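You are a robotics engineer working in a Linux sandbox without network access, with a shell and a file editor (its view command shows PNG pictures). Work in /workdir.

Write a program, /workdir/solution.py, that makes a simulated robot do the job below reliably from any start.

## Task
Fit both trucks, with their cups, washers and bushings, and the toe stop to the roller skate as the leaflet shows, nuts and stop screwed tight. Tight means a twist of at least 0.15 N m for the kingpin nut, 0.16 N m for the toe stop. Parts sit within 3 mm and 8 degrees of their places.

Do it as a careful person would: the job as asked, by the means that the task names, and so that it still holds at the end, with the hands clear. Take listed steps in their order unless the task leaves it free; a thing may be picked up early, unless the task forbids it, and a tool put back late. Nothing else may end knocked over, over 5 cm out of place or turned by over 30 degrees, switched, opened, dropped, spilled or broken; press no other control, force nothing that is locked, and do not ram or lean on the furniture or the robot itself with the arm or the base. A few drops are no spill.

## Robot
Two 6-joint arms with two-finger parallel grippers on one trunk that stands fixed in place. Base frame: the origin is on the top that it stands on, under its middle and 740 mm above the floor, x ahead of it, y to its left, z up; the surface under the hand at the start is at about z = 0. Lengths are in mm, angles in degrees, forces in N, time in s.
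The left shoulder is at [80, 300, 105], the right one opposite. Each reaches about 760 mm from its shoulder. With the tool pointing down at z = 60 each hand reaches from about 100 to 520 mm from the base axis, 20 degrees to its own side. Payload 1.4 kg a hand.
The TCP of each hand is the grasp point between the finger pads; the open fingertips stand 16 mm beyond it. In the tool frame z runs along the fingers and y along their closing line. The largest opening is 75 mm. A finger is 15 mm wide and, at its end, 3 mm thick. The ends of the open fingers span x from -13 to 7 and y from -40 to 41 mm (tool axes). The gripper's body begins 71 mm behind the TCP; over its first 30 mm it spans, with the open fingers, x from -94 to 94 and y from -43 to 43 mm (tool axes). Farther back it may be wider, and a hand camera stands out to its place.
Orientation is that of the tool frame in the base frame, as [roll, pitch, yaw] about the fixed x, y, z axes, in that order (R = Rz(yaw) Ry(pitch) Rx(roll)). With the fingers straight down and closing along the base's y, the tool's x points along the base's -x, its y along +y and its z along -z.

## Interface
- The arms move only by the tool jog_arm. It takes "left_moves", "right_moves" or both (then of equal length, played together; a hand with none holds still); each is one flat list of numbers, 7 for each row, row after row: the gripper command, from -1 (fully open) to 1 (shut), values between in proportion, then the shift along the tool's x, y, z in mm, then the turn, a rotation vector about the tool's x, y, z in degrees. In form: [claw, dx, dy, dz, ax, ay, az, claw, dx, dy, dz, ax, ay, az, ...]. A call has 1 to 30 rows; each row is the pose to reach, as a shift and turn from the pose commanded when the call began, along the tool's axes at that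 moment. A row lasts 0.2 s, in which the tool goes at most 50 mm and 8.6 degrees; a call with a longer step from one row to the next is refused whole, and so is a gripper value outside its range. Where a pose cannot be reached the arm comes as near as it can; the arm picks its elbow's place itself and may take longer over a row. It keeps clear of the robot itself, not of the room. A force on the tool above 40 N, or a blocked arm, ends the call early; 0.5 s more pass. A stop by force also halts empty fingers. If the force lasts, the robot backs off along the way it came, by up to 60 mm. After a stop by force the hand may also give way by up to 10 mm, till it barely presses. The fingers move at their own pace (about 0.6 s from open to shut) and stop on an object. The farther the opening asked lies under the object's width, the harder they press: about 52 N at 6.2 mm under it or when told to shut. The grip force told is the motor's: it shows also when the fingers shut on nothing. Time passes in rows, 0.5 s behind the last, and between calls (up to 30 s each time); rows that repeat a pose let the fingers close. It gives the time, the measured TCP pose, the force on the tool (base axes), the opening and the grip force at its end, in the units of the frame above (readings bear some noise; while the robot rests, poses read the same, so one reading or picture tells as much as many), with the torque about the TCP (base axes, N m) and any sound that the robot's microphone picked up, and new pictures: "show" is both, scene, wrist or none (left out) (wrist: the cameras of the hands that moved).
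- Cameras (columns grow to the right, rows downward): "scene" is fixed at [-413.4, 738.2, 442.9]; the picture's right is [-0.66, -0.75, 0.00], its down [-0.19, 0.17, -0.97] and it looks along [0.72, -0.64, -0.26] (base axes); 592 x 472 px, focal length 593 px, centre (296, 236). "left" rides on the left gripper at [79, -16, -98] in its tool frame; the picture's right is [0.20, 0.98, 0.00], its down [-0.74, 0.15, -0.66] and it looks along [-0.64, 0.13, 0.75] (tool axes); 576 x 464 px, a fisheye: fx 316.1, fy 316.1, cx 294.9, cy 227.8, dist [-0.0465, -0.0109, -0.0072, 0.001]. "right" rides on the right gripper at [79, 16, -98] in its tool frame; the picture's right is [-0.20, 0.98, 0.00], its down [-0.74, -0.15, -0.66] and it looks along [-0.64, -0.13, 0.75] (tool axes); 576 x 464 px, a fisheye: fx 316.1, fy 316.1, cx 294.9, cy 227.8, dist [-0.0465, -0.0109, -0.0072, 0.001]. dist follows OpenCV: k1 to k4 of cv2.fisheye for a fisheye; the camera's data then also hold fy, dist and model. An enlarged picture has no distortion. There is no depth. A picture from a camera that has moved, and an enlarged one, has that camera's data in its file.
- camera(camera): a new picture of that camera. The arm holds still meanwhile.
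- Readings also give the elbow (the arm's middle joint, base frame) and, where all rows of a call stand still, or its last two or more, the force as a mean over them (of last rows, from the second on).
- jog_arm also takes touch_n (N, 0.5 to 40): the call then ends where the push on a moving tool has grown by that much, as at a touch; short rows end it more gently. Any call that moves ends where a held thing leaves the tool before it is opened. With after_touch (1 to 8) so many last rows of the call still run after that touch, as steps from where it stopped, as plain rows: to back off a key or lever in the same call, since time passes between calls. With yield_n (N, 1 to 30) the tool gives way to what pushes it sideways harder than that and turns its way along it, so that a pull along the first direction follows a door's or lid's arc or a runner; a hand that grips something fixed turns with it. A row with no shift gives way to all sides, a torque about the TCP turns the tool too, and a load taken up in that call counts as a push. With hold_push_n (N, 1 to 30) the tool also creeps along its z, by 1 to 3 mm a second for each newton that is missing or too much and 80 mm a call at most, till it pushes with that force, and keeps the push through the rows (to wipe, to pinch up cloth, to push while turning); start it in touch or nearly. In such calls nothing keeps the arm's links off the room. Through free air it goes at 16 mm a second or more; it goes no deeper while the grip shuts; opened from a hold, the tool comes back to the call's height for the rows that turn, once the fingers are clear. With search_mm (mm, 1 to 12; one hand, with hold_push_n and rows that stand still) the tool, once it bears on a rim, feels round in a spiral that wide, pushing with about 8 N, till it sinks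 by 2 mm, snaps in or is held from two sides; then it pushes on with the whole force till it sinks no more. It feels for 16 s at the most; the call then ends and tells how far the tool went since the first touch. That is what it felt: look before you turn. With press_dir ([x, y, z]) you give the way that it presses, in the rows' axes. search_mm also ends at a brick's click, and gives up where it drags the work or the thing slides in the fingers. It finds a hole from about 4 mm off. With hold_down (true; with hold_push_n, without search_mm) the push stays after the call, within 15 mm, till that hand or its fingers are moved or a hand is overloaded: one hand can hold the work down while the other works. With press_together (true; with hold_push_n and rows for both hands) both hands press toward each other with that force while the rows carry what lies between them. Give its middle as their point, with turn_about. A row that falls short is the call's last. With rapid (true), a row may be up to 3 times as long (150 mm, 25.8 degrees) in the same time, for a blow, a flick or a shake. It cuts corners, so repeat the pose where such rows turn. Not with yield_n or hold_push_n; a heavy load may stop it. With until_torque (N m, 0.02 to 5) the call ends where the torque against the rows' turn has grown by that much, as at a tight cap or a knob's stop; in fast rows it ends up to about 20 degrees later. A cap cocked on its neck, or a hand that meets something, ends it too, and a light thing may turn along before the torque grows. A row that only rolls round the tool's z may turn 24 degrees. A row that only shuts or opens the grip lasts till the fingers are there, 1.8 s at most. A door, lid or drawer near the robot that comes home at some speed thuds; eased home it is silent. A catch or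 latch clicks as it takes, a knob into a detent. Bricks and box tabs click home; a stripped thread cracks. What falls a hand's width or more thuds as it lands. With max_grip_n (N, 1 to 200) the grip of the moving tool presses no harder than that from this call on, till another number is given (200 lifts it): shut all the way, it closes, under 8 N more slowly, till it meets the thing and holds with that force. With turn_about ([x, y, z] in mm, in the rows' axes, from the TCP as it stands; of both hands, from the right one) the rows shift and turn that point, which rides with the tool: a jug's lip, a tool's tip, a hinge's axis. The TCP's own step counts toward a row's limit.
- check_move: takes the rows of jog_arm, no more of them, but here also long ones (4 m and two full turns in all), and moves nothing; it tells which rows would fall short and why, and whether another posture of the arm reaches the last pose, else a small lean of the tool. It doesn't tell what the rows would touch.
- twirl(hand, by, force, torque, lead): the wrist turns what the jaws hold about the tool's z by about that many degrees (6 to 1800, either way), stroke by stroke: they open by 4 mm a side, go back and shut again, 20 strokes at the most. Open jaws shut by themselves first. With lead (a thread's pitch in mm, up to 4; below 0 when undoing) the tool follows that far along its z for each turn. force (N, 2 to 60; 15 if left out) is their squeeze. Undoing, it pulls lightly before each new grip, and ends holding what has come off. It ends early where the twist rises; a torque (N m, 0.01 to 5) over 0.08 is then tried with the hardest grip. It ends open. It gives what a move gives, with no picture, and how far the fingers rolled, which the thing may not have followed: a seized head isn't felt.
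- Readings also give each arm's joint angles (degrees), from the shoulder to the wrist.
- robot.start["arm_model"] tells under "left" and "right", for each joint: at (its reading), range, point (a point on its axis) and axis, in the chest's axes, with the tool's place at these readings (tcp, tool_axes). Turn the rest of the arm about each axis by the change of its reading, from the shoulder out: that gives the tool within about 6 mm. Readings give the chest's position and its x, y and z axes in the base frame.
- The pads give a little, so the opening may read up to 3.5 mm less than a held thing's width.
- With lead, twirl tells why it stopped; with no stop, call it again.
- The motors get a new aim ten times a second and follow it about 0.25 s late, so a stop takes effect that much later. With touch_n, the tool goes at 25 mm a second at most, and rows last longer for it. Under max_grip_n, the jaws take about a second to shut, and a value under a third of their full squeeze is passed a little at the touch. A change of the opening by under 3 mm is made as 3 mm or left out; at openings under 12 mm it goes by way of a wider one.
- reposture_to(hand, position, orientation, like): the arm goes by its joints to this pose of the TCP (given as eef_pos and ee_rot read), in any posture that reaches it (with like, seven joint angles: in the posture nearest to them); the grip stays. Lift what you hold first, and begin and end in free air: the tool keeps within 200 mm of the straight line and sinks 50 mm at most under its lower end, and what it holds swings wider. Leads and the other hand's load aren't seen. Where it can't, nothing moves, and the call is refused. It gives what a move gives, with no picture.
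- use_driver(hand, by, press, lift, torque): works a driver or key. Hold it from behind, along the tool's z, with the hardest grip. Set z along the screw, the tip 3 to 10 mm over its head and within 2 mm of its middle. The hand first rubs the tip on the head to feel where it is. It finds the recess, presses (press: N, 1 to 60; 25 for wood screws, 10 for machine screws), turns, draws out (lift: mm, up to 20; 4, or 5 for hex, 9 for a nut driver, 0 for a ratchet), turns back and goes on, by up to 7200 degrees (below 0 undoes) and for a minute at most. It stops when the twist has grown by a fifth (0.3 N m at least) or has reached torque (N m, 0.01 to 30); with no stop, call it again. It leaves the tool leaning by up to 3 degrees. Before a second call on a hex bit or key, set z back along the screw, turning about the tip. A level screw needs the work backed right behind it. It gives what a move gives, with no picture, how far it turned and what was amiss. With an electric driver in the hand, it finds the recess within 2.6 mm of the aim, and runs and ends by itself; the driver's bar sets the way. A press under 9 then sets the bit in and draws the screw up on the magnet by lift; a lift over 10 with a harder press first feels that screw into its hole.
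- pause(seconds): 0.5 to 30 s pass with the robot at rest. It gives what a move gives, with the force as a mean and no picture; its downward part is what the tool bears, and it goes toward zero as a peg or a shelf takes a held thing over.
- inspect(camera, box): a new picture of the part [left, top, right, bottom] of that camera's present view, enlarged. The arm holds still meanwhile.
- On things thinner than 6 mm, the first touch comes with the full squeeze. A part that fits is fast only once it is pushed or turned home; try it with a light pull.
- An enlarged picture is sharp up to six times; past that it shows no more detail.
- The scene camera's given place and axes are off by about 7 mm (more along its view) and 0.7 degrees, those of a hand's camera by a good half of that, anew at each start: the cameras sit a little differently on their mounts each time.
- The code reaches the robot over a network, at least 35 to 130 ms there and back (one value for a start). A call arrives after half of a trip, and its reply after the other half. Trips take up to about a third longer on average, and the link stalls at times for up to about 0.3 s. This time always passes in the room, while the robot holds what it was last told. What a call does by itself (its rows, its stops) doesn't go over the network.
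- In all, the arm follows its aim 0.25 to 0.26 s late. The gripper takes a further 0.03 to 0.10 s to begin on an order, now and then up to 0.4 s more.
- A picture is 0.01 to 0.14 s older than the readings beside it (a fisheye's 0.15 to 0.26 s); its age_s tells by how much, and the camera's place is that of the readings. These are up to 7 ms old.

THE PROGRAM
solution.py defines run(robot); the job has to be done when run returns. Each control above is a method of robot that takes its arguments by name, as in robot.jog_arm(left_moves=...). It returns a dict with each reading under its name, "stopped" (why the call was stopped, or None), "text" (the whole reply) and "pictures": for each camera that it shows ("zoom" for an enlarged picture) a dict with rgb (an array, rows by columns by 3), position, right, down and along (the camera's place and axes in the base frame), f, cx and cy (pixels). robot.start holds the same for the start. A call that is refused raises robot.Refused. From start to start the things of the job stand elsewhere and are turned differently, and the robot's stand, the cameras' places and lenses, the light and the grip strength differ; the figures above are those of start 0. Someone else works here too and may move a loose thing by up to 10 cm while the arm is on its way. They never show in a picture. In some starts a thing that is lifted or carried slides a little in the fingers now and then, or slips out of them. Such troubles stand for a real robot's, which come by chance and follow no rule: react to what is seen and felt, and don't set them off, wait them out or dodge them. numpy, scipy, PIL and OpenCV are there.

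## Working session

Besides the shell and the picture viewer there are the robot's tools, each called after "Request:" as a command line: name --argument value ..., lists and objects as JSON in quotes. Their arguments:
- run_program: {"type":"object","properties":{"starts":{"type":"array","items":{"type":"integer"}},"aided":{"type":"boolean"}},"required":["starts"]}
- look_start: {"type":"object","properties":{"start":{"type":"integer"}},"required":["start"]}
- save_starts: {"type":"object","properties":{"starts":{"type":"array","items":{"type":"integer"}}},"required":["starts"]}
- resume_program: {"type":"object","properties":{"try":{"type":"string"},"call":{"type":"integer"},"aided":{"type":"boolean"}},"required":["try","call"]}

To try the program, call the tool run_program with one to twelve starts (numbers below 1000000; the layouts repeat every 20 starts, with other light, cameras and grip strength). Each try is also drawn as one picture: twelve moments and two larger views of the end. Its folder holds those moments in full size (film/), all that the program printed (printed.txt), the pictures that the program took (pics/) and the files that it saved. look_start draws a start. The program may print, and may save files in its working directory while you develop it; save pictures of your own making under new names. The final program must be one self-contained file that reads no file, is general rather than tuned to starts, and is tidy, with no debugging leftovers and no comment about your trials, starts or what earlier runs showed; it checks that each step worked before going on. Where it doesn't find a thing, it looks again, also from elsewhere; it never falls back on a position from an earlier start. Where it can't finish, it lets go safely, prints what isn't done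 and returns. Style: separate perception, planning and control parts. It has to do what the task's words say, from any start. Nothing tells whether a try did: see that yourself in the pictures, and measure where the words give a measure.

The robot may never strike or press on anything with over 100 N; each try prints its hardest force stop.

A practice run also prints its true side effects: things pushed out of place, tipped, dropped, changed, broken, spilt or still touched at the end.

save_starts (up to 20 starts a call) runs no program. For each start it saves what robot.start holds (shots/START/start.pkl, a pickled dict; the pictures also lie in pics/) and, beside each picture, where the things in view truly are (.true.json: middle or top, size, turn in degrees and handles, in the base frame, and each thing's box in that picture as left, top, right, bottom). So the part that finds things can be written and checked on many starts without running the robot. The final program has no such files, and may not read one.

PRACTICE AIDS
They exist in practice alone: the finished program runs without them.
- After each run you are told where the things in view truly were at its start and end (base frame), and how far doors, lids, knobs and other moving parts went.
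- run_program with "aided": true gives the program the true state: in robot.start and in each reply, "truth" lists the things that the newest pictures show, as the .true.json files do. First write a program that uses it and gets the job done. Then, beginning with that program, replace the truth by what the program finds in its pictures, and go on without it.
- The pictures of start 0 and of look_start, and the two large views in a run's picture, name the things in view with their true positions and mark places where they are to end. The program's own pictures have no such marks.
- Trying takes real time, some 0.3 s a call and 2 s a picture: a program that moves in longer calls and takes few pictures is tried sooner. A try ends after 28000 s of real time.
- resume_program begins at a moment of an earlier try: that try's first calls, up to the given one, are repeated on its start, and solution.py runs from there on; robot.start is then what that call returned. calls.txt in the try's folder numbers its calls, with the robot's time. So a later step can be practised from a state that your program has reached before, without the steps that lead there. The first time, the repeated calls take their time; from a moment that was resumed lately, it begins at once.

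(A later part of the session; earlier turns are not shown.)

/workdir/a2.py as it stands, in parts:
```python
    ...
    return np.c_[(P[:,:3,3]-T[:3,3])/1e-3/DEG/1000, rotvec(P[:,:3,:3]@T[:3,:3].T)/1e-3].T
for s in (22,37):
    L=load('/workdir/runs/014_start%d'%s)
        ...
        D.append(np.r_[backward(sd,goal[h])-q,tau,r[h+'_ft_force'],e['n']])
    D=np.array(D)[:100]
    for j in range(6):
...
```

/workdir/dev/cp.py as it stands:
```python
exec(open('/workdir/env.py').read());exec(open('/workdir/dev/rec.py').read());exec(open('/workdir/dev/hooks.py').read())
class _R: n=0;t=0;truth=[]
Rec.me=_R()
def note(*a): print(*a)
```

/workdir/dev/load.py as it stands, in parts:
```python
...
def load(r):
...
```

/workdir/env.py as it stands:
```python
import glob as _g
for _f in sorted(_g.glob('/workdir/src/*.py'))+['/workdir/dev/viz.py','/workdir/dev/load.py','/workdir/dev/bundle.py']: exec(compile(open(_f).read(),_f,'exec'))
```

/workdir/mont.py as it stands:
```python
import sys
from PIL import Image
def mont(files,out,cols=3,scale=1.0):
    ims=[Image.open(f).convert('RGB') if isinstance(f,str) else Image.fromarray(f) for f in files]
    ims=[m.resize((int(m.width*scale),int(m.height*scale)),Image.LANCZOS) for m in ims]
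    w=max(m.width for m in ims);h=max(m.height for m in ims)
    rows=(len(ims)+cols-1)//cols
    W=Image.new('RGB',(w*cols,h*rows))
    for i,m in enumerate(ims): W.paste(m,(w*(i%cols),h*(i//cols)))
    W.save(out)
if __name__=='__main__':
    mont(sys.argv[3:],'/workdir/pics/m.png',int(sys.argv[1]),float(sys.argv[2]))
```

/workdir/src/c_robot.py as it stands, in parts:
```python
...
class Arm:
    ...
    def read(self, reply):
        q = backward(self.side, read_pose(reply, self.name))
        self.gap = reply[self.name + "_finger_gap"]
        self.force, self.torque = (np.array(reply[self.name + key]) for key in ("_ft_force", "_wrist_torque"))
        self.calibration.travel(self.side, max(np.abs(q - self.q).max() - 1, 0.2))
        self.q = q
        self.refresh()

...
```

View /workdir/pics/m.png

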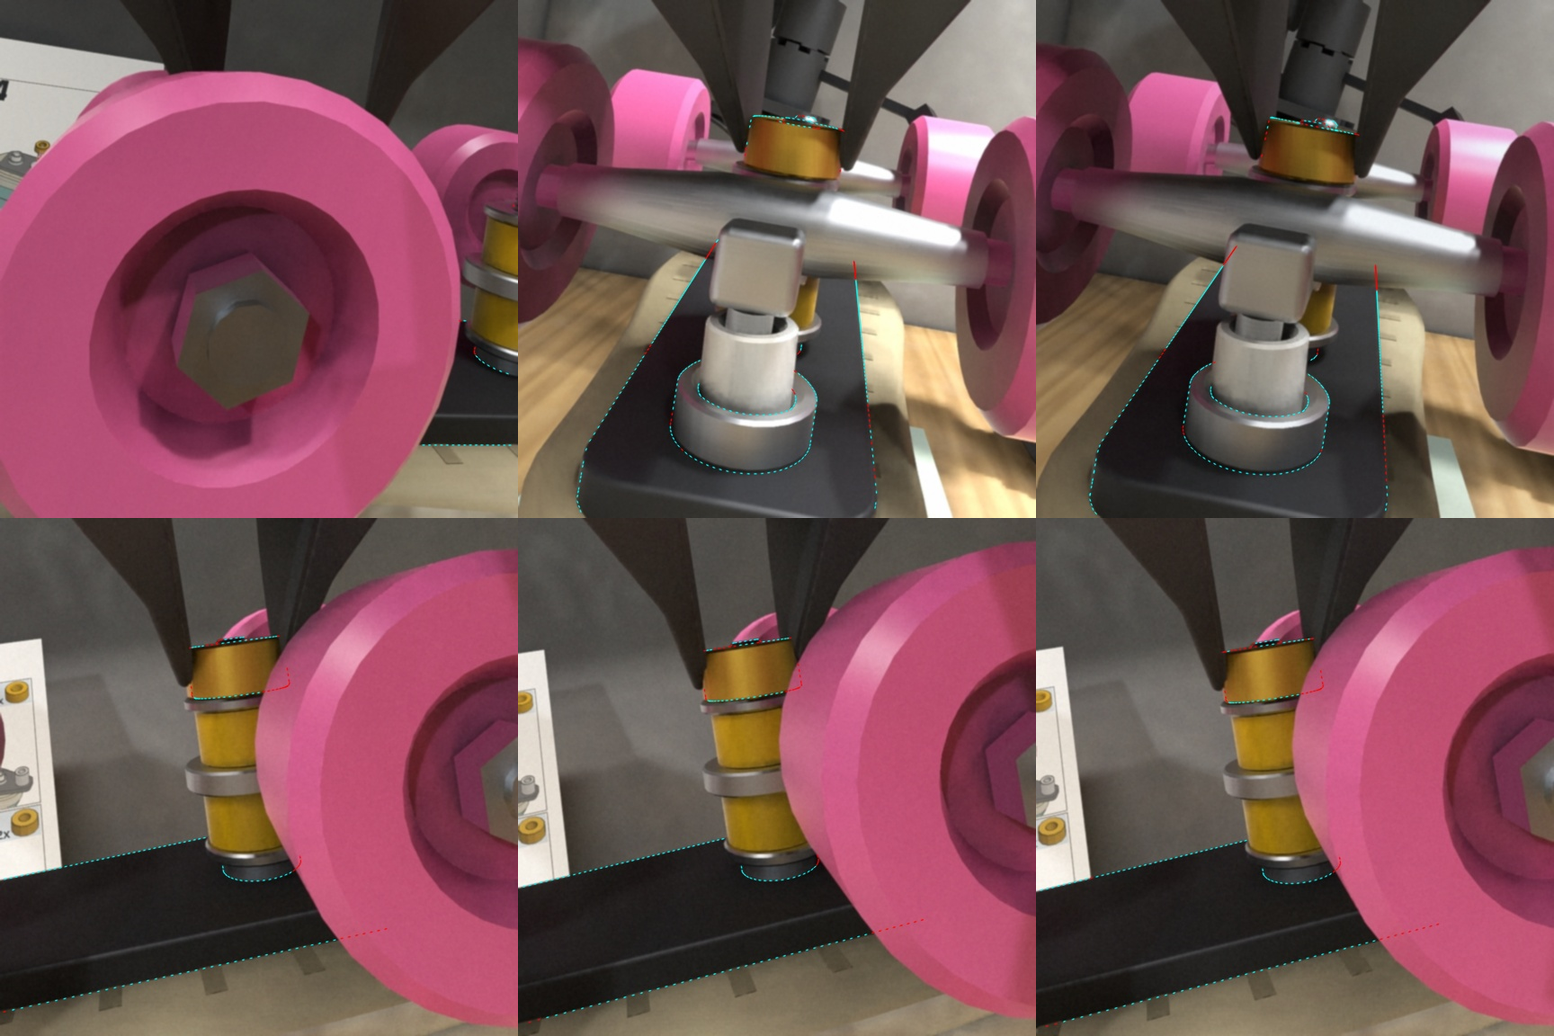

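```bash
cd /workdir && sed -i "s/for s in (22,37)/for s in (37,)/; s/D=np.array(D)\[:100\]/D=np.array(D);D=D[(D[:,15]>1045)|(D[:,15]<80)]/; /'reach' in r/d" a2.py && python3 a2.py; grep -v -E " hand | found | reject " runs/014_start37/notes.txt | sed -n '4,24p' | cut -c1-120;  grep -v -E " hand | found | reject " runs/014_start37/notes.txt | sed -n '/^\[304/,/^\[353/p' | cut -c1-120; cat src/f_space.py
```

```text
0 [26.8  -0.06] res 0.348 lag sd 0.2 max 0.59
1 [48.19 -0.33] res 0.697 lag sd 0.74 max 3.73
2 [44.24  0.02] res 0.606 lag sd 0.84 max 3.0
3 [-7.75 -0.24] res 0.329 lag sd 0.72 max 2.35
4 [0.23 0.  ] res 0.092 lag sd 0.54 max 1.65
5 [ 8.11 -0.06] res 0.092 lag sd 1.03 max 3.84
[[-0.18  3.73  3.    0.06 -0.38  0.11 -0.25 -5.25 -4.21 -0.24  0.18 -0.08 -5.    5.2  14.2  69.  ]
 [-0.03  2.82  2.34 -0.21  0.03  0.23 -0.18 -3.56 -2.92 -0.27  0.08  0.01 -3.    3.2   9.6  68.  ]
 [ 0.22  2.35  1.9   0.08  0.7   0.5  -0.06 -3.44 -2.58  0.01  0.02 -0.05 -4.    3.7   9.   75.  ]
 [ 0.19  2.49  2.   -0.08  0.48  0.3   0.05 -3.   -2.02  0.2  -0.02  0.02 -4.2   3.2   7.5  65.  ]]
[37 43s 76]  part 0.82 cup(-61.4,185.9,19.5) t1 TRUE cup(0,0,0) t0
[41 48s 80]  part 0.70 cup(-62.3,185.7,20.2) t0 TRUE cup(1,0,-0) t0
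[47 56s 88]  held 14.0 (-0.1,-0.0,0.1,-1.0,-0.0,0.3) ()
[52 67s 112]  seen (0.67,0.16) (0.2,0.1) cup(2.6,73.8,225.1) t1 d (-0.2,0.3,-0.4) TRUE cup(-1,0,-8) t3
[55 70s 119]  seen (0.70,0.16) (0.2,0.1) cup(1.2,73.2,225.2) t0 d (-0.1,0.1,0.2) TRUE cup(-0,-0,-8) t2
[58 73s 128]  seen (0.66,0.20) (0.2,0.1) cup(1.1,73.9,224.8) t1 d (0.0,-0.0,-0.0) TRUE cup(-0,0,-8) t1
[61 76s 138]  seen (0.65,0.18) (0.2,0.1) cup(1.5,73.6,224.7) t0 d (0.0,-0.0,-0.0) TRUE cup(-1,0,-8) t2
[64 79s 147]  seen (0.65,0.16) (0.2,0.1) cup(1.2,74.1,224.5) t1 d (-0.2,0.1,0.4) TRUE cup(-0,-0,-8) t1
[67 82s 156]  seen (0.67,0.17) (0.2,0.1) cup(1.1,74.3,224.4) t1 d (0.2,-0.0,-0.3) TRUE cup(-0,-0,-8) t1
[71 87s 171]  seen (0.55,0.24) (0.7,0.1) cup(1.4,74.1,215.8) t2 d (0.5,-0.1,-0.9) TRUE cup(-0,-0,0) t1
[74 90s 182]  seen (0.62,0.25) (0.7,0.1) cup(1.1,74.2,216.2) t3 d (-0.0,0.0,-0.1) TRUE cup(-0,-0,-0) t2
[77 94s 193]  seen (0.56,0.26) (0.7,0.1) cup(1.4,74.3,215.8) t1 d (-0.2,0.1,0.4) TRUE cup(-0,-0,0) t1
[80 97s 203]  seen (0.56,0.28) (0.7,0.1) cup(1.2,74.3,214.4) t1 d (0.1,-0.0,-0.1) TRUE cup(-0,-0,-0) t0
[83 100s 213]  seen (0.50,0.32) (0.6,0.1) cup(1.6,74.2,214.0) t1 d (-0.3,0.1,0.3) TRUE cup(-1,-0,0) t1
[86 103s 222]  seen (0.53,0.31) (0.6,0.1) cup(1.5,74.1,213.9) t1 d (-0.1,-0.0,0.1) TRUE cup(-1,-0,0) t1
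[89 106s 231]  seen (0.54,0.26) (0.6,0.1) cup(0.7,74.9,214.4) t1 d (0.1,0.0,-0.2) TRUE cup(-1,0,1) t1
[92 109s 241]  seen (0.55,0.27) (0.6,0.1) cup(-1.5,75.9,215.1) t2 d (1.1,-0.4,-1.9) TRUE cup(1,-1,-0) t1
[93 111s 246]  letgo cup(-1.5,75.9,215.3) t2 F (0,-1,1) 14.0
[97 114s 252]  seen (0.66,0.04) (0.7,0.1) cup(0.3,74.9,214.4) t1 d (0.3,-0.1,3.7) TRUE cup(-0,0,1) t1
[97 114s 252] TROUBLE the rear cup doesn't sit right run fit place check_seat
[97 114s 253] PICK cup(0.3,74.9,214.4) t1 left cost 2.3 lean 40 w15 o29 
[304 386s 735]  seen (0.69,0.02) (0.7,0.2) cup(-1.4,76.1,221.6) t1 d (0.5,-0.1,-0.8) TRUE cup(-1,-0,0) t1
[307 389s 741]  seen (0.69,0.18) (0.7,0.2) cup(1.0,75.2,220.2) t0 d (-0.4,0.1,0.6) TRUE cup(-1,1,1) t0
[310 392s 748]  seen (0.68,0.18) (0.7,0.2) cup(-0.1,73.3,219.8) t0 d (-0.3,0.1,0.5) TRUE cup(-2,1,1) t1
[313 396s 755]  seen (0.68,0.15) (0.7,0.2) cup(0.5,74.6,221.1) t0 d (-0.4,0.2,0.6) TRUE cup(-3,1,1) t1
[316 398s 763]  seen (0.60,0.19) (0.7,0.2) cup(0.7,73.8,213.9) t13 d (2.0,-0.4,0.3) TRUE cup(-2,0,2) t0
[317 401s 769]  letgo cup(0.7,73.7,213.8) t13 F (0,0,-0) 13.2
[321 403s 776]  seen (0.28,0.25) (0.7,0.2) cup(0.5,74.1,210.8) t1 d (0.5,-0.9,0.1) TRUE cup(-0,1,5) t1
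[321 403s 776] STEP front cup
[321 403s 777] PICK cup(-65.4,350.5,7.1) t93 left cost 5.7 lean 88 w15 o29 
[325 422s 799]  part 0.68 cup(-65.3,350.4,8.7) t94 TRUE cup(0,-0,-2) t92
[329 426s 804]  part 0.65 cup(-65.7,351.6,8.4) t93 TRUE cup(1,-2,-1) t92
[333 433s 813]  held 13.2 (-0.2,-0.2,0.4,-0.1,-0.1,-0.1) ()
[339 451s 843]  seen (0.61,0.51) (0.5,0.6) cup(0.6,-63.3,227.8) t1 d (-0.5,0.1,0.2) TRUE cup(0,-1,0) t1
[342 454s 850]  seen (0.50,0.49) (0.5,0.6) cup(-0.6,-65.4,222.0) t1 d (-0.0,0.0,0.1) TRUE cup(1,-1,-0) t1
[345 457s 856]  seen (0.52,0.52) (0.5,0.6) cup(0.1,-64.5,220.8) t0 d (-0.1,-0.1,0.0) TRUE cup(1,-0,-1) t0
[348 460s 864]  seen (0.00,0.05) (0.5,0.6) cup(-0.6,-65.0,211.2) t0 d (0.1,-0.0,0.0) TRUE cup(1,0,-0) t1
[349 462s 866]  letgo cup(0.3,-65.5,211.4) t0 F (-0,0,1) 13.2
[353 464s 873]  seen (0.63,0.63) (0.5,0.6) cup(-0.3,-65.5,211.0) t1 d (-0.3,-0.5,0.3) TRUE cup(0,-1,0) t0


# ======================================================================================
# Planning
# ======================================================================================

class Obstacles:
    """Boxes (pose, three half sizes) and upright drums (pose, radius and half height)."""

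    def __init__(self, items):
        self.poses = np.array([T for T, _ in items])
        self.round = np.array([len(half) == 2 for _, half in items])
        self.half = np.array([(half[0], half[-2], half[-1]) for _, half in items], float)

    def _distances(self, points, which):
        T = self.poses[which]
        R = T[:, :3, :3]
        local = (points @ np.hstack(R)).reshape(points.shape[:-1] + (len(T), 3))
        local = np.abs(local - np.einsum("ki,kij->kj", T[:, :3, 3], R))
        drum = self.round[which]
        local[..., drum, 0] = local[..., drum, 1] = norm(local[..., drum, :2])
        beyond = local - self.half[which]
        inside = np.minimum(beyond.max(-1), 0)
        beyond[..., drum, 1] = 0
        return norm(np.maximum(beyond, 0)) + inside

    def clearance(self, T, spheres, enough=40.0):
        """The gap between the obstacles and spheres that ride on each of the poses T (n, 4, 4)."""
        result = np.full(len(T), enough)
        for group in np.array_split(spheres, -(-len(spheres) // 24)):
            middle = group.mean(0, keepdims=True)
            bound = (norm(group[:, :3] - middle[:, :3]) + group[:, 3]).max()
            near = self._distances(place_beads(T, middle)[:, 0], slice(None)) - bound < result[:, None]
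            for k in np.flatnonzero(near.any(0)):
                rows = near[:, k]
                gaps = self._distances(place_beads(T[rows], group), [k])[..., 0] - group[:, 3]
                result[rows] = np.minimum(result[rows], gaps.min(1))
        return result


class Space:
    """Where one arm, with its opening and its load, may go while the other stands still."""

    def __init__(self, arm, obstacles, other=(), gap=None):
        self.arm, self.other, self.base = arm, other, arm.calibration.base
        things = obstacles + [(self.base @ T, half) for T, half in MAST]
        self.things, self.obstacles = Obstacles(things), Obstacles(things + FLOORS)
        self.hand = arm.hand(gap)

    def hand_clearance(self, T, enough=40.0):
        return self.obstacles.clearance(T, self.hand, enough)

    def arm_clearance(self, q):
        """The gap of the links to the room, and of the whole arm to itself and the other arm."""
        q = np.atleast_2d(q)
        links = [self.base @ T for T in link_poses(self.arm.side, q)[:5]] + [self.arm.true_pose(q)]
        groups = LINK_BEADS + [coarse(self.hand)]
        centres = [place_beads(T, group) for T, group in zip(links, groups)]

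        def apart(i, others, radii):
            squares = ((centres[i] ** 2).sum(-1)[..., None] + (others ** 2).sum(-1)[..., None, :]
                       - 2 * centres[i] @ np.swapaxes(others, -1, -2))
            return (np.sqrt(np.abs(squares)) - groups[i][:, 3:] - radii).min((1, 2))

        gaps = [self.obstacles.clearance(links[i], groups[i]) for i in (1, 2, 3, 4)]
        gaps += [apart(i, centres[k], groups[k][:, 3]) + 8 for i, k in ((5, 0), (5, 1), (3, 0), (4, 0))]
        if len(self.other):
            gaps += [apart(i, self.other[:, :3], self.other[:, 3]) - 12 for i in (1, 2, 3, 4, 5)]
        return np.min(gaps, 0)

    def clearance(self, q):
        q = np.atleast_2d(q)
        return np.minimum(self.hand_clearance(self.arm.true_pose(q)), self.arm_clearance(q))

    def route(self, start, goal, margin=18.0):
        """Joint waypoints from start to goal, or None."""
        ends = np.array([start, goal])
        spots, gaps = forward(self.arm.side, ends)[:, :3, 3], self.clearance(ends)

        def free(a, b):
            q = np.linspace(a, b, int(np.abs((b - a) * [1, 1, 1, 0.6, 0.5, 0.3]).max() / 1.5) + 2)
            away = norm(forward(self.arm.side, q)[:, None, :3, 3] - spots)
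            return (self.clearance(q) > np.minimum((gaps - 1.5 + 0.15 * away).min(1), margin)).all()

        if free(start, goal):
            return [goal]
        rng = np.random.default_rng(1)
        scale = rng.uniform(0.2, 1, (400, 1)) * [35, 35, 40, 35, 30, 40]
        vias = start + (goal - start) * rng.uniform(0, 1, (400, 1)) + rng.standard_normal((400, 6)) * scale
        vias = vias[(slack(vias) > 3) & (vias[:, 2] > 30)]
        vias = vias[self.clearance(vias) > margin + 8]
        vias = vias[np.argsort(norm(vias - start) + norm(vias - goal))]
        outward, inward = [], []
        for via in vias:
            leaves, arrives = free(start, via), free(via, goal)
            if leaves and arrives:
                return [via, goal]
            outward += [via] * int(leaves)
            inward += [via] * int(arrives)
            if min(len(outward), len(inward)) >= 6:
                break
        pairs = sorted(itertools.product(outward[:12], inward[:12]),
                       key=lambda p: norm(p[0] - start) + norm(p[1] - p[0]) + norm(goal - p[1]))
        return next(([a, b, goal] for a, b in pairs if free(a, b)), None)
```

```bash
cd /workdir && cat > a3.py <<'E'
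exec(open('dev/cp.py').read());exec(open('dev/load.py').read())
for d in sorted(glob.glob('runs/014_*')+glob.glob('runs/00[789]_*')):
  try: L=load('/workdir/'+d)
  except Exception as x: print(d,x);continue
  out=[];gap={}
  for e in L:
    r=e['r']
    if not isinstance(r,dict): continue
    if 'left_finger_gap' in r: gap=min(r['left_finger_gap'],r['right_finger_gap'])
    for t in r.get('truth') or []:
        if 'cup' in t['name'] and 205<t['centre'][2]<217.5:
            k=(int(t['centre'][1]//5*5),int(t['centre'][2]),int(t['yaw']))
            if k not in [o[0] for o in out]: out.append((k,e.get('n'),gap))
  print(d,' '.join('%s:y%d z%d yaw%d g%s |'%(n,*k,g) for k,n,g in out[:42]))
  print([ (t['name'],t['yaw']) for t in L[0]['r'].get('truth',[]) if 'skate' in t['name'] and 'truck' not in t['name']])
E
python3 a3.py
```

```text
runs/007_start8 
[]
runs/008_start2 49:y90 z215 yaw48 g14.0 | 52:y90 z213 yaw48 g14.0 | 53:y90 z212 yaw48 g14.0 |
[]
runs/009_start2 0:y90 z212 yaw48 g27.7 | 181:y-50 z213 yaw-90 g14.0 | 184:y-50 z213 yaw-89 g14.0 | 189:y-50 z211 yaw-89 g22.0 | 283:y-50 z211 yaw-88 g17.6 |
[('roller skate', -90.0)]
runs/014_start21 246:y-10 z216 yaw33 g13.5 | 382:y-10 z216 yaw57 g13.8 | 578:y-10 z216 yaw126 g13.7 | 593:y-10 z216 yaw125 g13.7 | 664:y-10 z216 yaw124 g13.7 | 667:y-10 z216 yaw123 g13.5 |
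[]
runs/014_start22 62:y90 z216 yaw53 g14.1 | 113:y-50 z216 yaw-101 g13.9 | 176:y-50 z216 yaw-94 g14.1 | 264:y-50 z216 yaw166 g13.7 | 288:y-50 z216 yaw165 g13.7 | 326:y-50 z216 yaw168 g13.9 | 383:y-50 z216 yaw65 g13.0 | 461:y-50 z216 yaw81 g13.9 | 528:y-50 z216 yaw-40 g13.9 | 601:y-50 z216 yaw-39 g13.9 | 635:y-50 z216 yaw-38 g13.9 |
[]
runs/014_start27 64:y190 z216 yaw106 g13.9 | 134:y190 z216 yaw64 g13.9 | 178:y50 z216 yaw54 g13.9 | 193:y50 z216 yaw53 g13.9 | 317:y50 z216 yaw76 g13.3 | 326:y50 z216 yaw75 g13.3 | 394:y50 z217 yaw76 g13.3 | 448:y50 z216 yaw68 g13.4 | 508:y50 z216 yaw-35 g13.9 | 570:y50 z216 yaw-147 g13.3 | 597:y50 z217 yaw-147 g13.3 |
[]
runs/014_start37 49:y90 z217 yaw146 g14.0 | 62:y90 z216 yaw146 g14.0 | 78:y90 z214 yaw146 g14.0 | 87:y90 z215 yaw146 g14.0 | 145:y90 z216 yaw145 g14.1 | 239:y90 z216 yaw64 g13.8 | 314:y90 z216 yaw33 g13.2 | 346:y-50 z211 yaw-92 g13.2 | 914:y90 z215 yaw33 g20.7 | 917:y90 z214 yaw33 g20.7 | 920:y90 z213 yaw33 g20.5 | 926:y90 z212 yaw33 g19.9 | 932:y90 z211 yaw33 g19.2 | 1055:y-50 z211 yaw-93 g20.7 | 1055:y90 z211 yaw32 g20.7 | 1090:y-50 z211 yaw-91 g35.4 | 1122:y-50 z211 yaw-90 g35.3 |
[]
```

```bash
cd /workdir && cat > v.sh <<'E'
# v.sh RUN_start FROM TO : compact notes
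awk -v a=$2 -v b=$3 '{n=substr($1,2)+0; if(n>=a&&n<=b) print}' runs/$1/notes.txt | grep -v -E "${4:- hand | found | reject }" | sed -E 's/^\[([0-9]+) [^]]*\] +/\1 /; s/ d \([^)]*\)//; s/TRUE [a-z]+/T/; s/-0([,)])/0\1/g; s/([(, ])0\./\1./g' | cut -c1-150
E
sh v.sh 014_start37 353 883 | awk '{ if ($2=="seen") printf "%s %s %s %s | ", $3,substr($5,4),$6,$7; else print "\n" $0 }' | grep -v '^$' | cut -c1-420
```

```text
(.63,.63) (-0.3,-65.5,211.0) t1 T(0,-1,0) | 
353 STEP rear lower washer
353 PICK was(-95.3,-244.9,23.7) t0 left cost .1 lean 40 w24 o38 
357 part .75 was(-94.8,-245.5,23.0) t1 T(0,0,0) t0
361 part .71 was(-93.2,-245.3,23.7) t1 T(-2,0,-1) t0
366 held 22.2 (-0.2,-0.3,.1,-2.9,-0.0,-1.5) ()
(.24,.23) (-0.9,39.6,257.5) t5 T(2,0,5) | (.24,.20) (-1.5,40.5,257.5) t1 T(3,0,4) | (.23,.25) (.4,39.7,255.7) t1 T(3,-1,4) | (.21,.24) (.6,40.2,257.2) t1 T(2,-1,5) | (.29,.30) (-5.2,42.0,260.0) t6 T(8,-5,2) | (.38,.28) (-1.2,37.6,257.2) t5 T(8,-4,2) | (.50,.46) (1.9,34.4,255.0) t5 T(8,-1,1) | (.66,.28) (.1,37.4,264.6) t1 T(8,-2,1) | (.58,.27) (.8,38.1,257.2) t1 T(7,-1,2) | (.65,.26) (.5,38.1,257.2) t1 T(6,1,2) | (.65
432 TROUBLE the rear lower washer doesn't go on run fit place enter
440 letgo was(-96.2,-244.2,28.9) t10 F (0,0,1) 21.6
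444 part .77 was(-95.8,-245.9,22.5) t0 T(0,1,1) t0
444 PICK was(-95.8,-245.9,22.5) t0 left cost .1 lean 40 w24 o38 
447 part .68 was(-95.8,-245.7,22.6) t1 T(0,1,0) t0
451 part .66 was(-94.9,-246.1,24.1) t1 T(-1,1,-1) t0
457 held 22.6 (.1,.1,-0.3,-0.1,.0,-1.2) ()
(.69,.39) (.5,40.1,261.4) t0 T(1,0,1) | (.67,.39) (-0.5,40.1,256.4) t0 T(1,0,1) | (.65,.40) (.9,38.7,257.1) t0 T(0,-1,0) | (.65,.42) (.4,38.8,254.7) t0 T(1,0,0) | (.65,.39) (-1.1,38.6,248.8) t0 T(1,-1,0) | 
475 letgo was(-0.9,38.1,235.2) t0 F (0,0,0) 22.6
(.69,.73) (-0.4,38.6,208.1) t0 T(0,-1,0) | 
479 STEP front lower washer
479 PICK was(-94.9,300.8,22.1) t0 left cost .1 lean 40 w24 o38 
483 part .76 was(-94.8,300.3,23.5) t0 T(0,0,-1) t0
486 part .68 was(-95.6,300.5,23.5) t0 T(1,-1,-1) t0
492 held 22.6 (-0.1,-0.0,.4,-0.4,-0.0,-1.0) ()
(.68,.58) (.9,-29.7,260.1) t1 T(0,0,0) | (.68,.59) (-0.6,-28.3,257.6) t0 T(1,-1,0) | (.67,.59) (.5,-28.6,256.2) t0 T(0,0,0) | (.65,.51) (-0.1,-29.6,247.4) t0 T(0,0,1) | 
507 letgo was(-0.9,-29.5,234.1) t0 F (1,-1,2) 22.6
(.69,.67) (-0.1,-29.3,208.1) t0 T(0,-1,0) | 
511 STEP rear lower bushing
511 PICK bus(-115.9,82.1,18.1) t2 left cost .2 lean 40 w21 o35 
515 part .83 bus(-115.9,80.9,17.9) t2 T(1,0,0) t0
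517 part .68 bus(-115.4,81.2,17.5) t1 T(0,0,1) t0
519 TROUBLE the left arm was stopped: out of reach fetch pick slide follow
520 PICK bus(-115.4,81.2,17.5) t1 left cost .2 lean 40 w21 o35 
524 part .84 bus(-115.4,80.6,17.6) t2 T(0,0,0) t0
528 part .65 bus(-115.1,80.8,17.6) t1 T(0,0,0) t0
534 held 20.1 (-0.3,-0.3,-0.2,-1.3,-0.1,-0.3) (.01,.02,.01,.02,.00)
(.38,.49) (-0.1,39.4,267.7) t1 T(0,0,0) | (.38,.47) (-1.7,38.2,262.0) t1 T(1,0,0) | (.35,.46) (1.3,38.9,261.2) t1 T(0,0,0) | (.38,.51) (-1.6,39.9,261.9) t0 T(1,-1,0) | (.39,.48) (.9,39.2,262.0) t0 T(0,0,0) | (.36,.50) (-0.3,39.0,261.3) t0 T(0,0,1) | (.38,.43) (-0.4,38.3,252.7) t0 T(0,0,0) | 
558 letgo bus(.2,38.8,232.7) t0 F (0,-1,0) 20.1
(.53,.43) (-0.3,39.5,215.4) t1 T(0,-1,1) | 
562 STEP front lower bushing
562 PICK bus(-109.9,190.1,18.6) t1 left cost .3 lean 40 w21 o35 
566 part .78 bus(-109.7,188.9,18.4) t2 T(1,0,0) t0
569 part .37 bus(-109.4,189.2,17.7) t3 T(0,0,0) t0
575 held 19.7 (.1,.1,-0.1,-0.3,.0,-1.2) (.02,.02,.00)
(.50,.59) (.9,-27.0,268.9) t2 T(0,0,0) | (.51,.53) (-0.6,-29.4,262.2) t0 T(1,0,0) | (.47,.14) (-1.5,-27.7,261.5) t0 T(1,-1,0) | (.46,.47) (1.2,-30.2,260.4) t0 T(0,0,1) | (.47,.53) (-0.6,-29.0,261.0) t1 T(0,0,0) | (.50,.55) (.0,-30.1,257.1) t1 T(0,-1,0) | (.48,.59) (-0.4,-29.0,271.0) t1 T(0,0,0) | (.49,.55) (.0,-27.8,262.4) t1 T(0,0,0) | (.46,.52) (1.0,-29.2,261.3) t0 T(0,-1,0) | (.47,.51) (-0.5,-29.4,260.4) t0 T(0,-1
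611 letgo bus(.0,-28.1,233.5) t0 F (0,1,-3) 19.7
(.65,.54) (-0.8,-28.8,215.5) t1 T(1,0,1) | 
615 STEP rear truck
615 PICK tru(63.9,354.7,15.4) t28 left cost 5.7 lean 56 w15 o29 
619 part .56 tru(64.4,356.0,16.8) t25 T(1,-1,-1) t26
623 part .47 tru(64.8,356.5,17.0) t25 T(0,-1,-2) t26
629 held 13.6 (.1,-0.1,.1,-1.0,.1,-0.9) ()
(.57,.64) (.9,41.7,254.8) t2 T(0,0,0) | (.58,.63) (-0.0,39.2,257.3) t0 T(1,-1,0) | (.54,.68) (-1.1,38.8,248.0) t0 T(1,0,-1) | (.51,.66) (-0.5,38.9,240.4) t0 T(1,0,0) | 
644 letgo tru(-0.3,39.7,228.4) t1 F (2,0,0) 13.6
(.46,.61) (-0.1,37.8,224.8) t6 T(0,0,0) | 
648 STEP front truck
648 PICK tru(43.8,-232.0,34.6) t1 right cost 6.0 lean 44 w15 o29 
653 part .50 tru(45.0,-232.0,32.7) t1 T(0,1,-1) t0
657 part .44 tru(45.9,-232.8,33.1) t1 T(-1,1,-1) t0
662 held 13.6 (.1,-0.2,-0.2,-0.4,.0,-0.8) ()
(.39,.67) (1.4,-32.0,256.8) t1 T(1,-1,-1) | (.39,.66) (-1.3,-28.3,258.1) t0 T(0,0,0) | (.38,.66) (-0.3,-29.4,257.9) t0 T(0,0,0) | (.38,.66) (1.0,-28.3,247.5) t0 T(0,0,-1) | (.37,.63) (.0,-28.8,238.7) t0 T(0,-1,-1) | 
680 letgo tru(.5,-28.8,224.0) t0 F (0,0,-1) 13.6
(.46,.61) (.2,-28.2,223.8) t1 T(1,0,-1) | 
684 STEP rear upper bushing
684 PICK bus(-10.1,-307.2,20.0) t2 right cost .6 lean 40 w21 o35 
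688 part .83 bus(-8.7,-307.3,18.4) t2 T(0,0,0) t0
692 part .02 bus(-3.3,-310.9,20.0) t2 T(58,-35,-10) t90
692 LOSE bus(-3.3,-310.9,20.0) t2
692 TROUBLE a bushing was moved fit fetch pick confirm
701 PICK bus(-32.5,-232.1,19.4) t2 right cost .6 lean 40 w21 o35 
711 part .79 bus(-32.3,-231.8,18.5) t2 T(0,0,-1) t0
715 part .57 bus(-30.4,-231.8,19.8) t1 T(-2,0,-2) t0
720 held 19.7 (.2,.0,-0.2,-1.6,.1,-0.9) (.01,.02,.02)
(.36,.64) (.0,38.9,271.1) t0 T(1,-1,0) | (.40,.60) (-0.6,39.7,262.0) t0 T(1,0,1) | (.35,.59) (-0.5,39.2,261.0) t0 T(0,-1,0) | (.32,.55) (-0.7,38.6,250.9) t0 T(1,-1,1) | 
735 letgo bus(-1.5,39.7,246.2) t0 F (-1,-1,-2) 19.7
(.44,.66) (.2,39.1,233.4) t6 T(1,0,0) | 
739 STEP front upper bushing
739 PICK bus(54.5,-346.4,11.0) t90 right cost 1.6 lean 53 w21 o35 
745 part .79 bus(55.6,-347.1,11.5) t90 T(-1,1,-2) t90
749 part .80 bus(57.0,-348.0,11.5) t90 T(-2,2,-2) t90
753 held 18.9 (-0.2,-0.5,-0.3,-0.1,-0.0,-1.7) (.03,.02,.01)
(.66,.69) (-0.1,-27.9,266.5) t0 T(0,0,1) | (.70,.62) (.4,-30.6,261.0) t1 T(1,0,1) | (.64,.76) (.8,-28.2,262.5) t0 T(0,-1,-1) | (.63,.66) (-0.3,-29.9,261.2) t0 T(1,0,1) | (.64,.73) (1.3,-29.0,263.6) t0 T(1,-1,0) | (.58,.63) (-0.6,-28.7,259.3) t1 T(1,-1,0) | (.49,.64) (-0.5,-29.1,254.2) t1 T(0,-1,0) | 
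777 letgo bus(.6,-29.7,247.6) t1 F (-2,-2,-1) 18.8
(.10,.51) (-0.1,-29.4,232.3) t1 T(0,-1,0) | 
781 STEP rear upper washer
781 PICK was(-94.9,245.6,21.8) t0 right cost 1.0 lean 40 w24 o38 
785 part .74 was(-94.9,245.6,22.5) t1 T(0,-1,1) t0
788 part .73 was(-94.7,244.9,23.7) t0 T(0,0,-1) t0
794 held 22.4 (-0.3,.2,.0,-1.1,-0.1,-2.0) ()
(.58,.42) (.7,38.5,262.3) t0 T(0,0,0) | (.57,.39) (.7,37.6,256.1) t0 T(0,-1,0) | (.57,.37) (-0.1,40.2,255.2) t0 T(0,0,0) | (.57,.41) (-0.6,39.1,256.6) t0 T(1,0,0) | (.57,.41) (-0.8,39.0,250.2) t0 T(1,0,0) | 
811 letgo was(-0.8,39.0,250.2) t0 F (1,1,0) 22.4
(.48,.35) (-0.8,38.9,240.7) t6 T(1,0,0) | 
815 STEP front upper washer
815 PICK was(-95.4,-300.3,23.9) t0 left cost .8 lean 40 w24 o38 
819 part .60 was(-94.8,-300.4,23.3) t0 T(0,0,0) t0
823 part .66 was(-94.6,-300.7,24.4) t1 T(0,1,-1) t0
829 held 22.8 (.1,-0.4,-0.1,-0.4,.0,-0.6) ()
(.65,.46) (2.3,-28.2,259.8) t1 T(1,-1,0) | (.61,.47) (-1.1,-28.5,258.2) t0 T(0,0,0) | (.62,.46) (.9,-29.3,255.5) t0 T(0,-1,1) | (.63,.46) (-0.2,-28.5,257.0) t0 T(0,-1,0) | (.59,.35) (-0.0,-29.8,248.6) t0 T(0,0,0) | 
846 letgo was(-0.0,-29.8,248.6) t0 F (0,-1,1) 22.8
(.52,.53) (-0.1,-29.7,239.4) t1 T(0,0,1) | 
850 STEP rear nut
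850 PICK nut(-94.7,6.8,19.8) t0 right cost 2.9 lean 53 w22 o36 
854 part .73 nut(-93.6,4.5,16.7) t0 T(1,-1,1) t0
858 part .39 nut(-93.2,5.7,17.5) t0 T(0,-2,1) t0
864 held 19.2 (.0,.3,.2,-1.0,-0.0,-1.3) (.11,.09,.06)
(.64,.37) (-0.8,36.9,265.1) t1 T(1,-1,0) | (.57,.33) (-0.6,39.5,261.9) t1 T(1,-1,0) | (.62,.34) (.3,38.6,260.9) t0 T(1,-1,0) | (.52,.27) (-0.0,38.7,253.7) t0 T(1,0,0) | 
881 letgo nut(.0,39.0,252.8) t0 F (1,0,-2) 19.2
```

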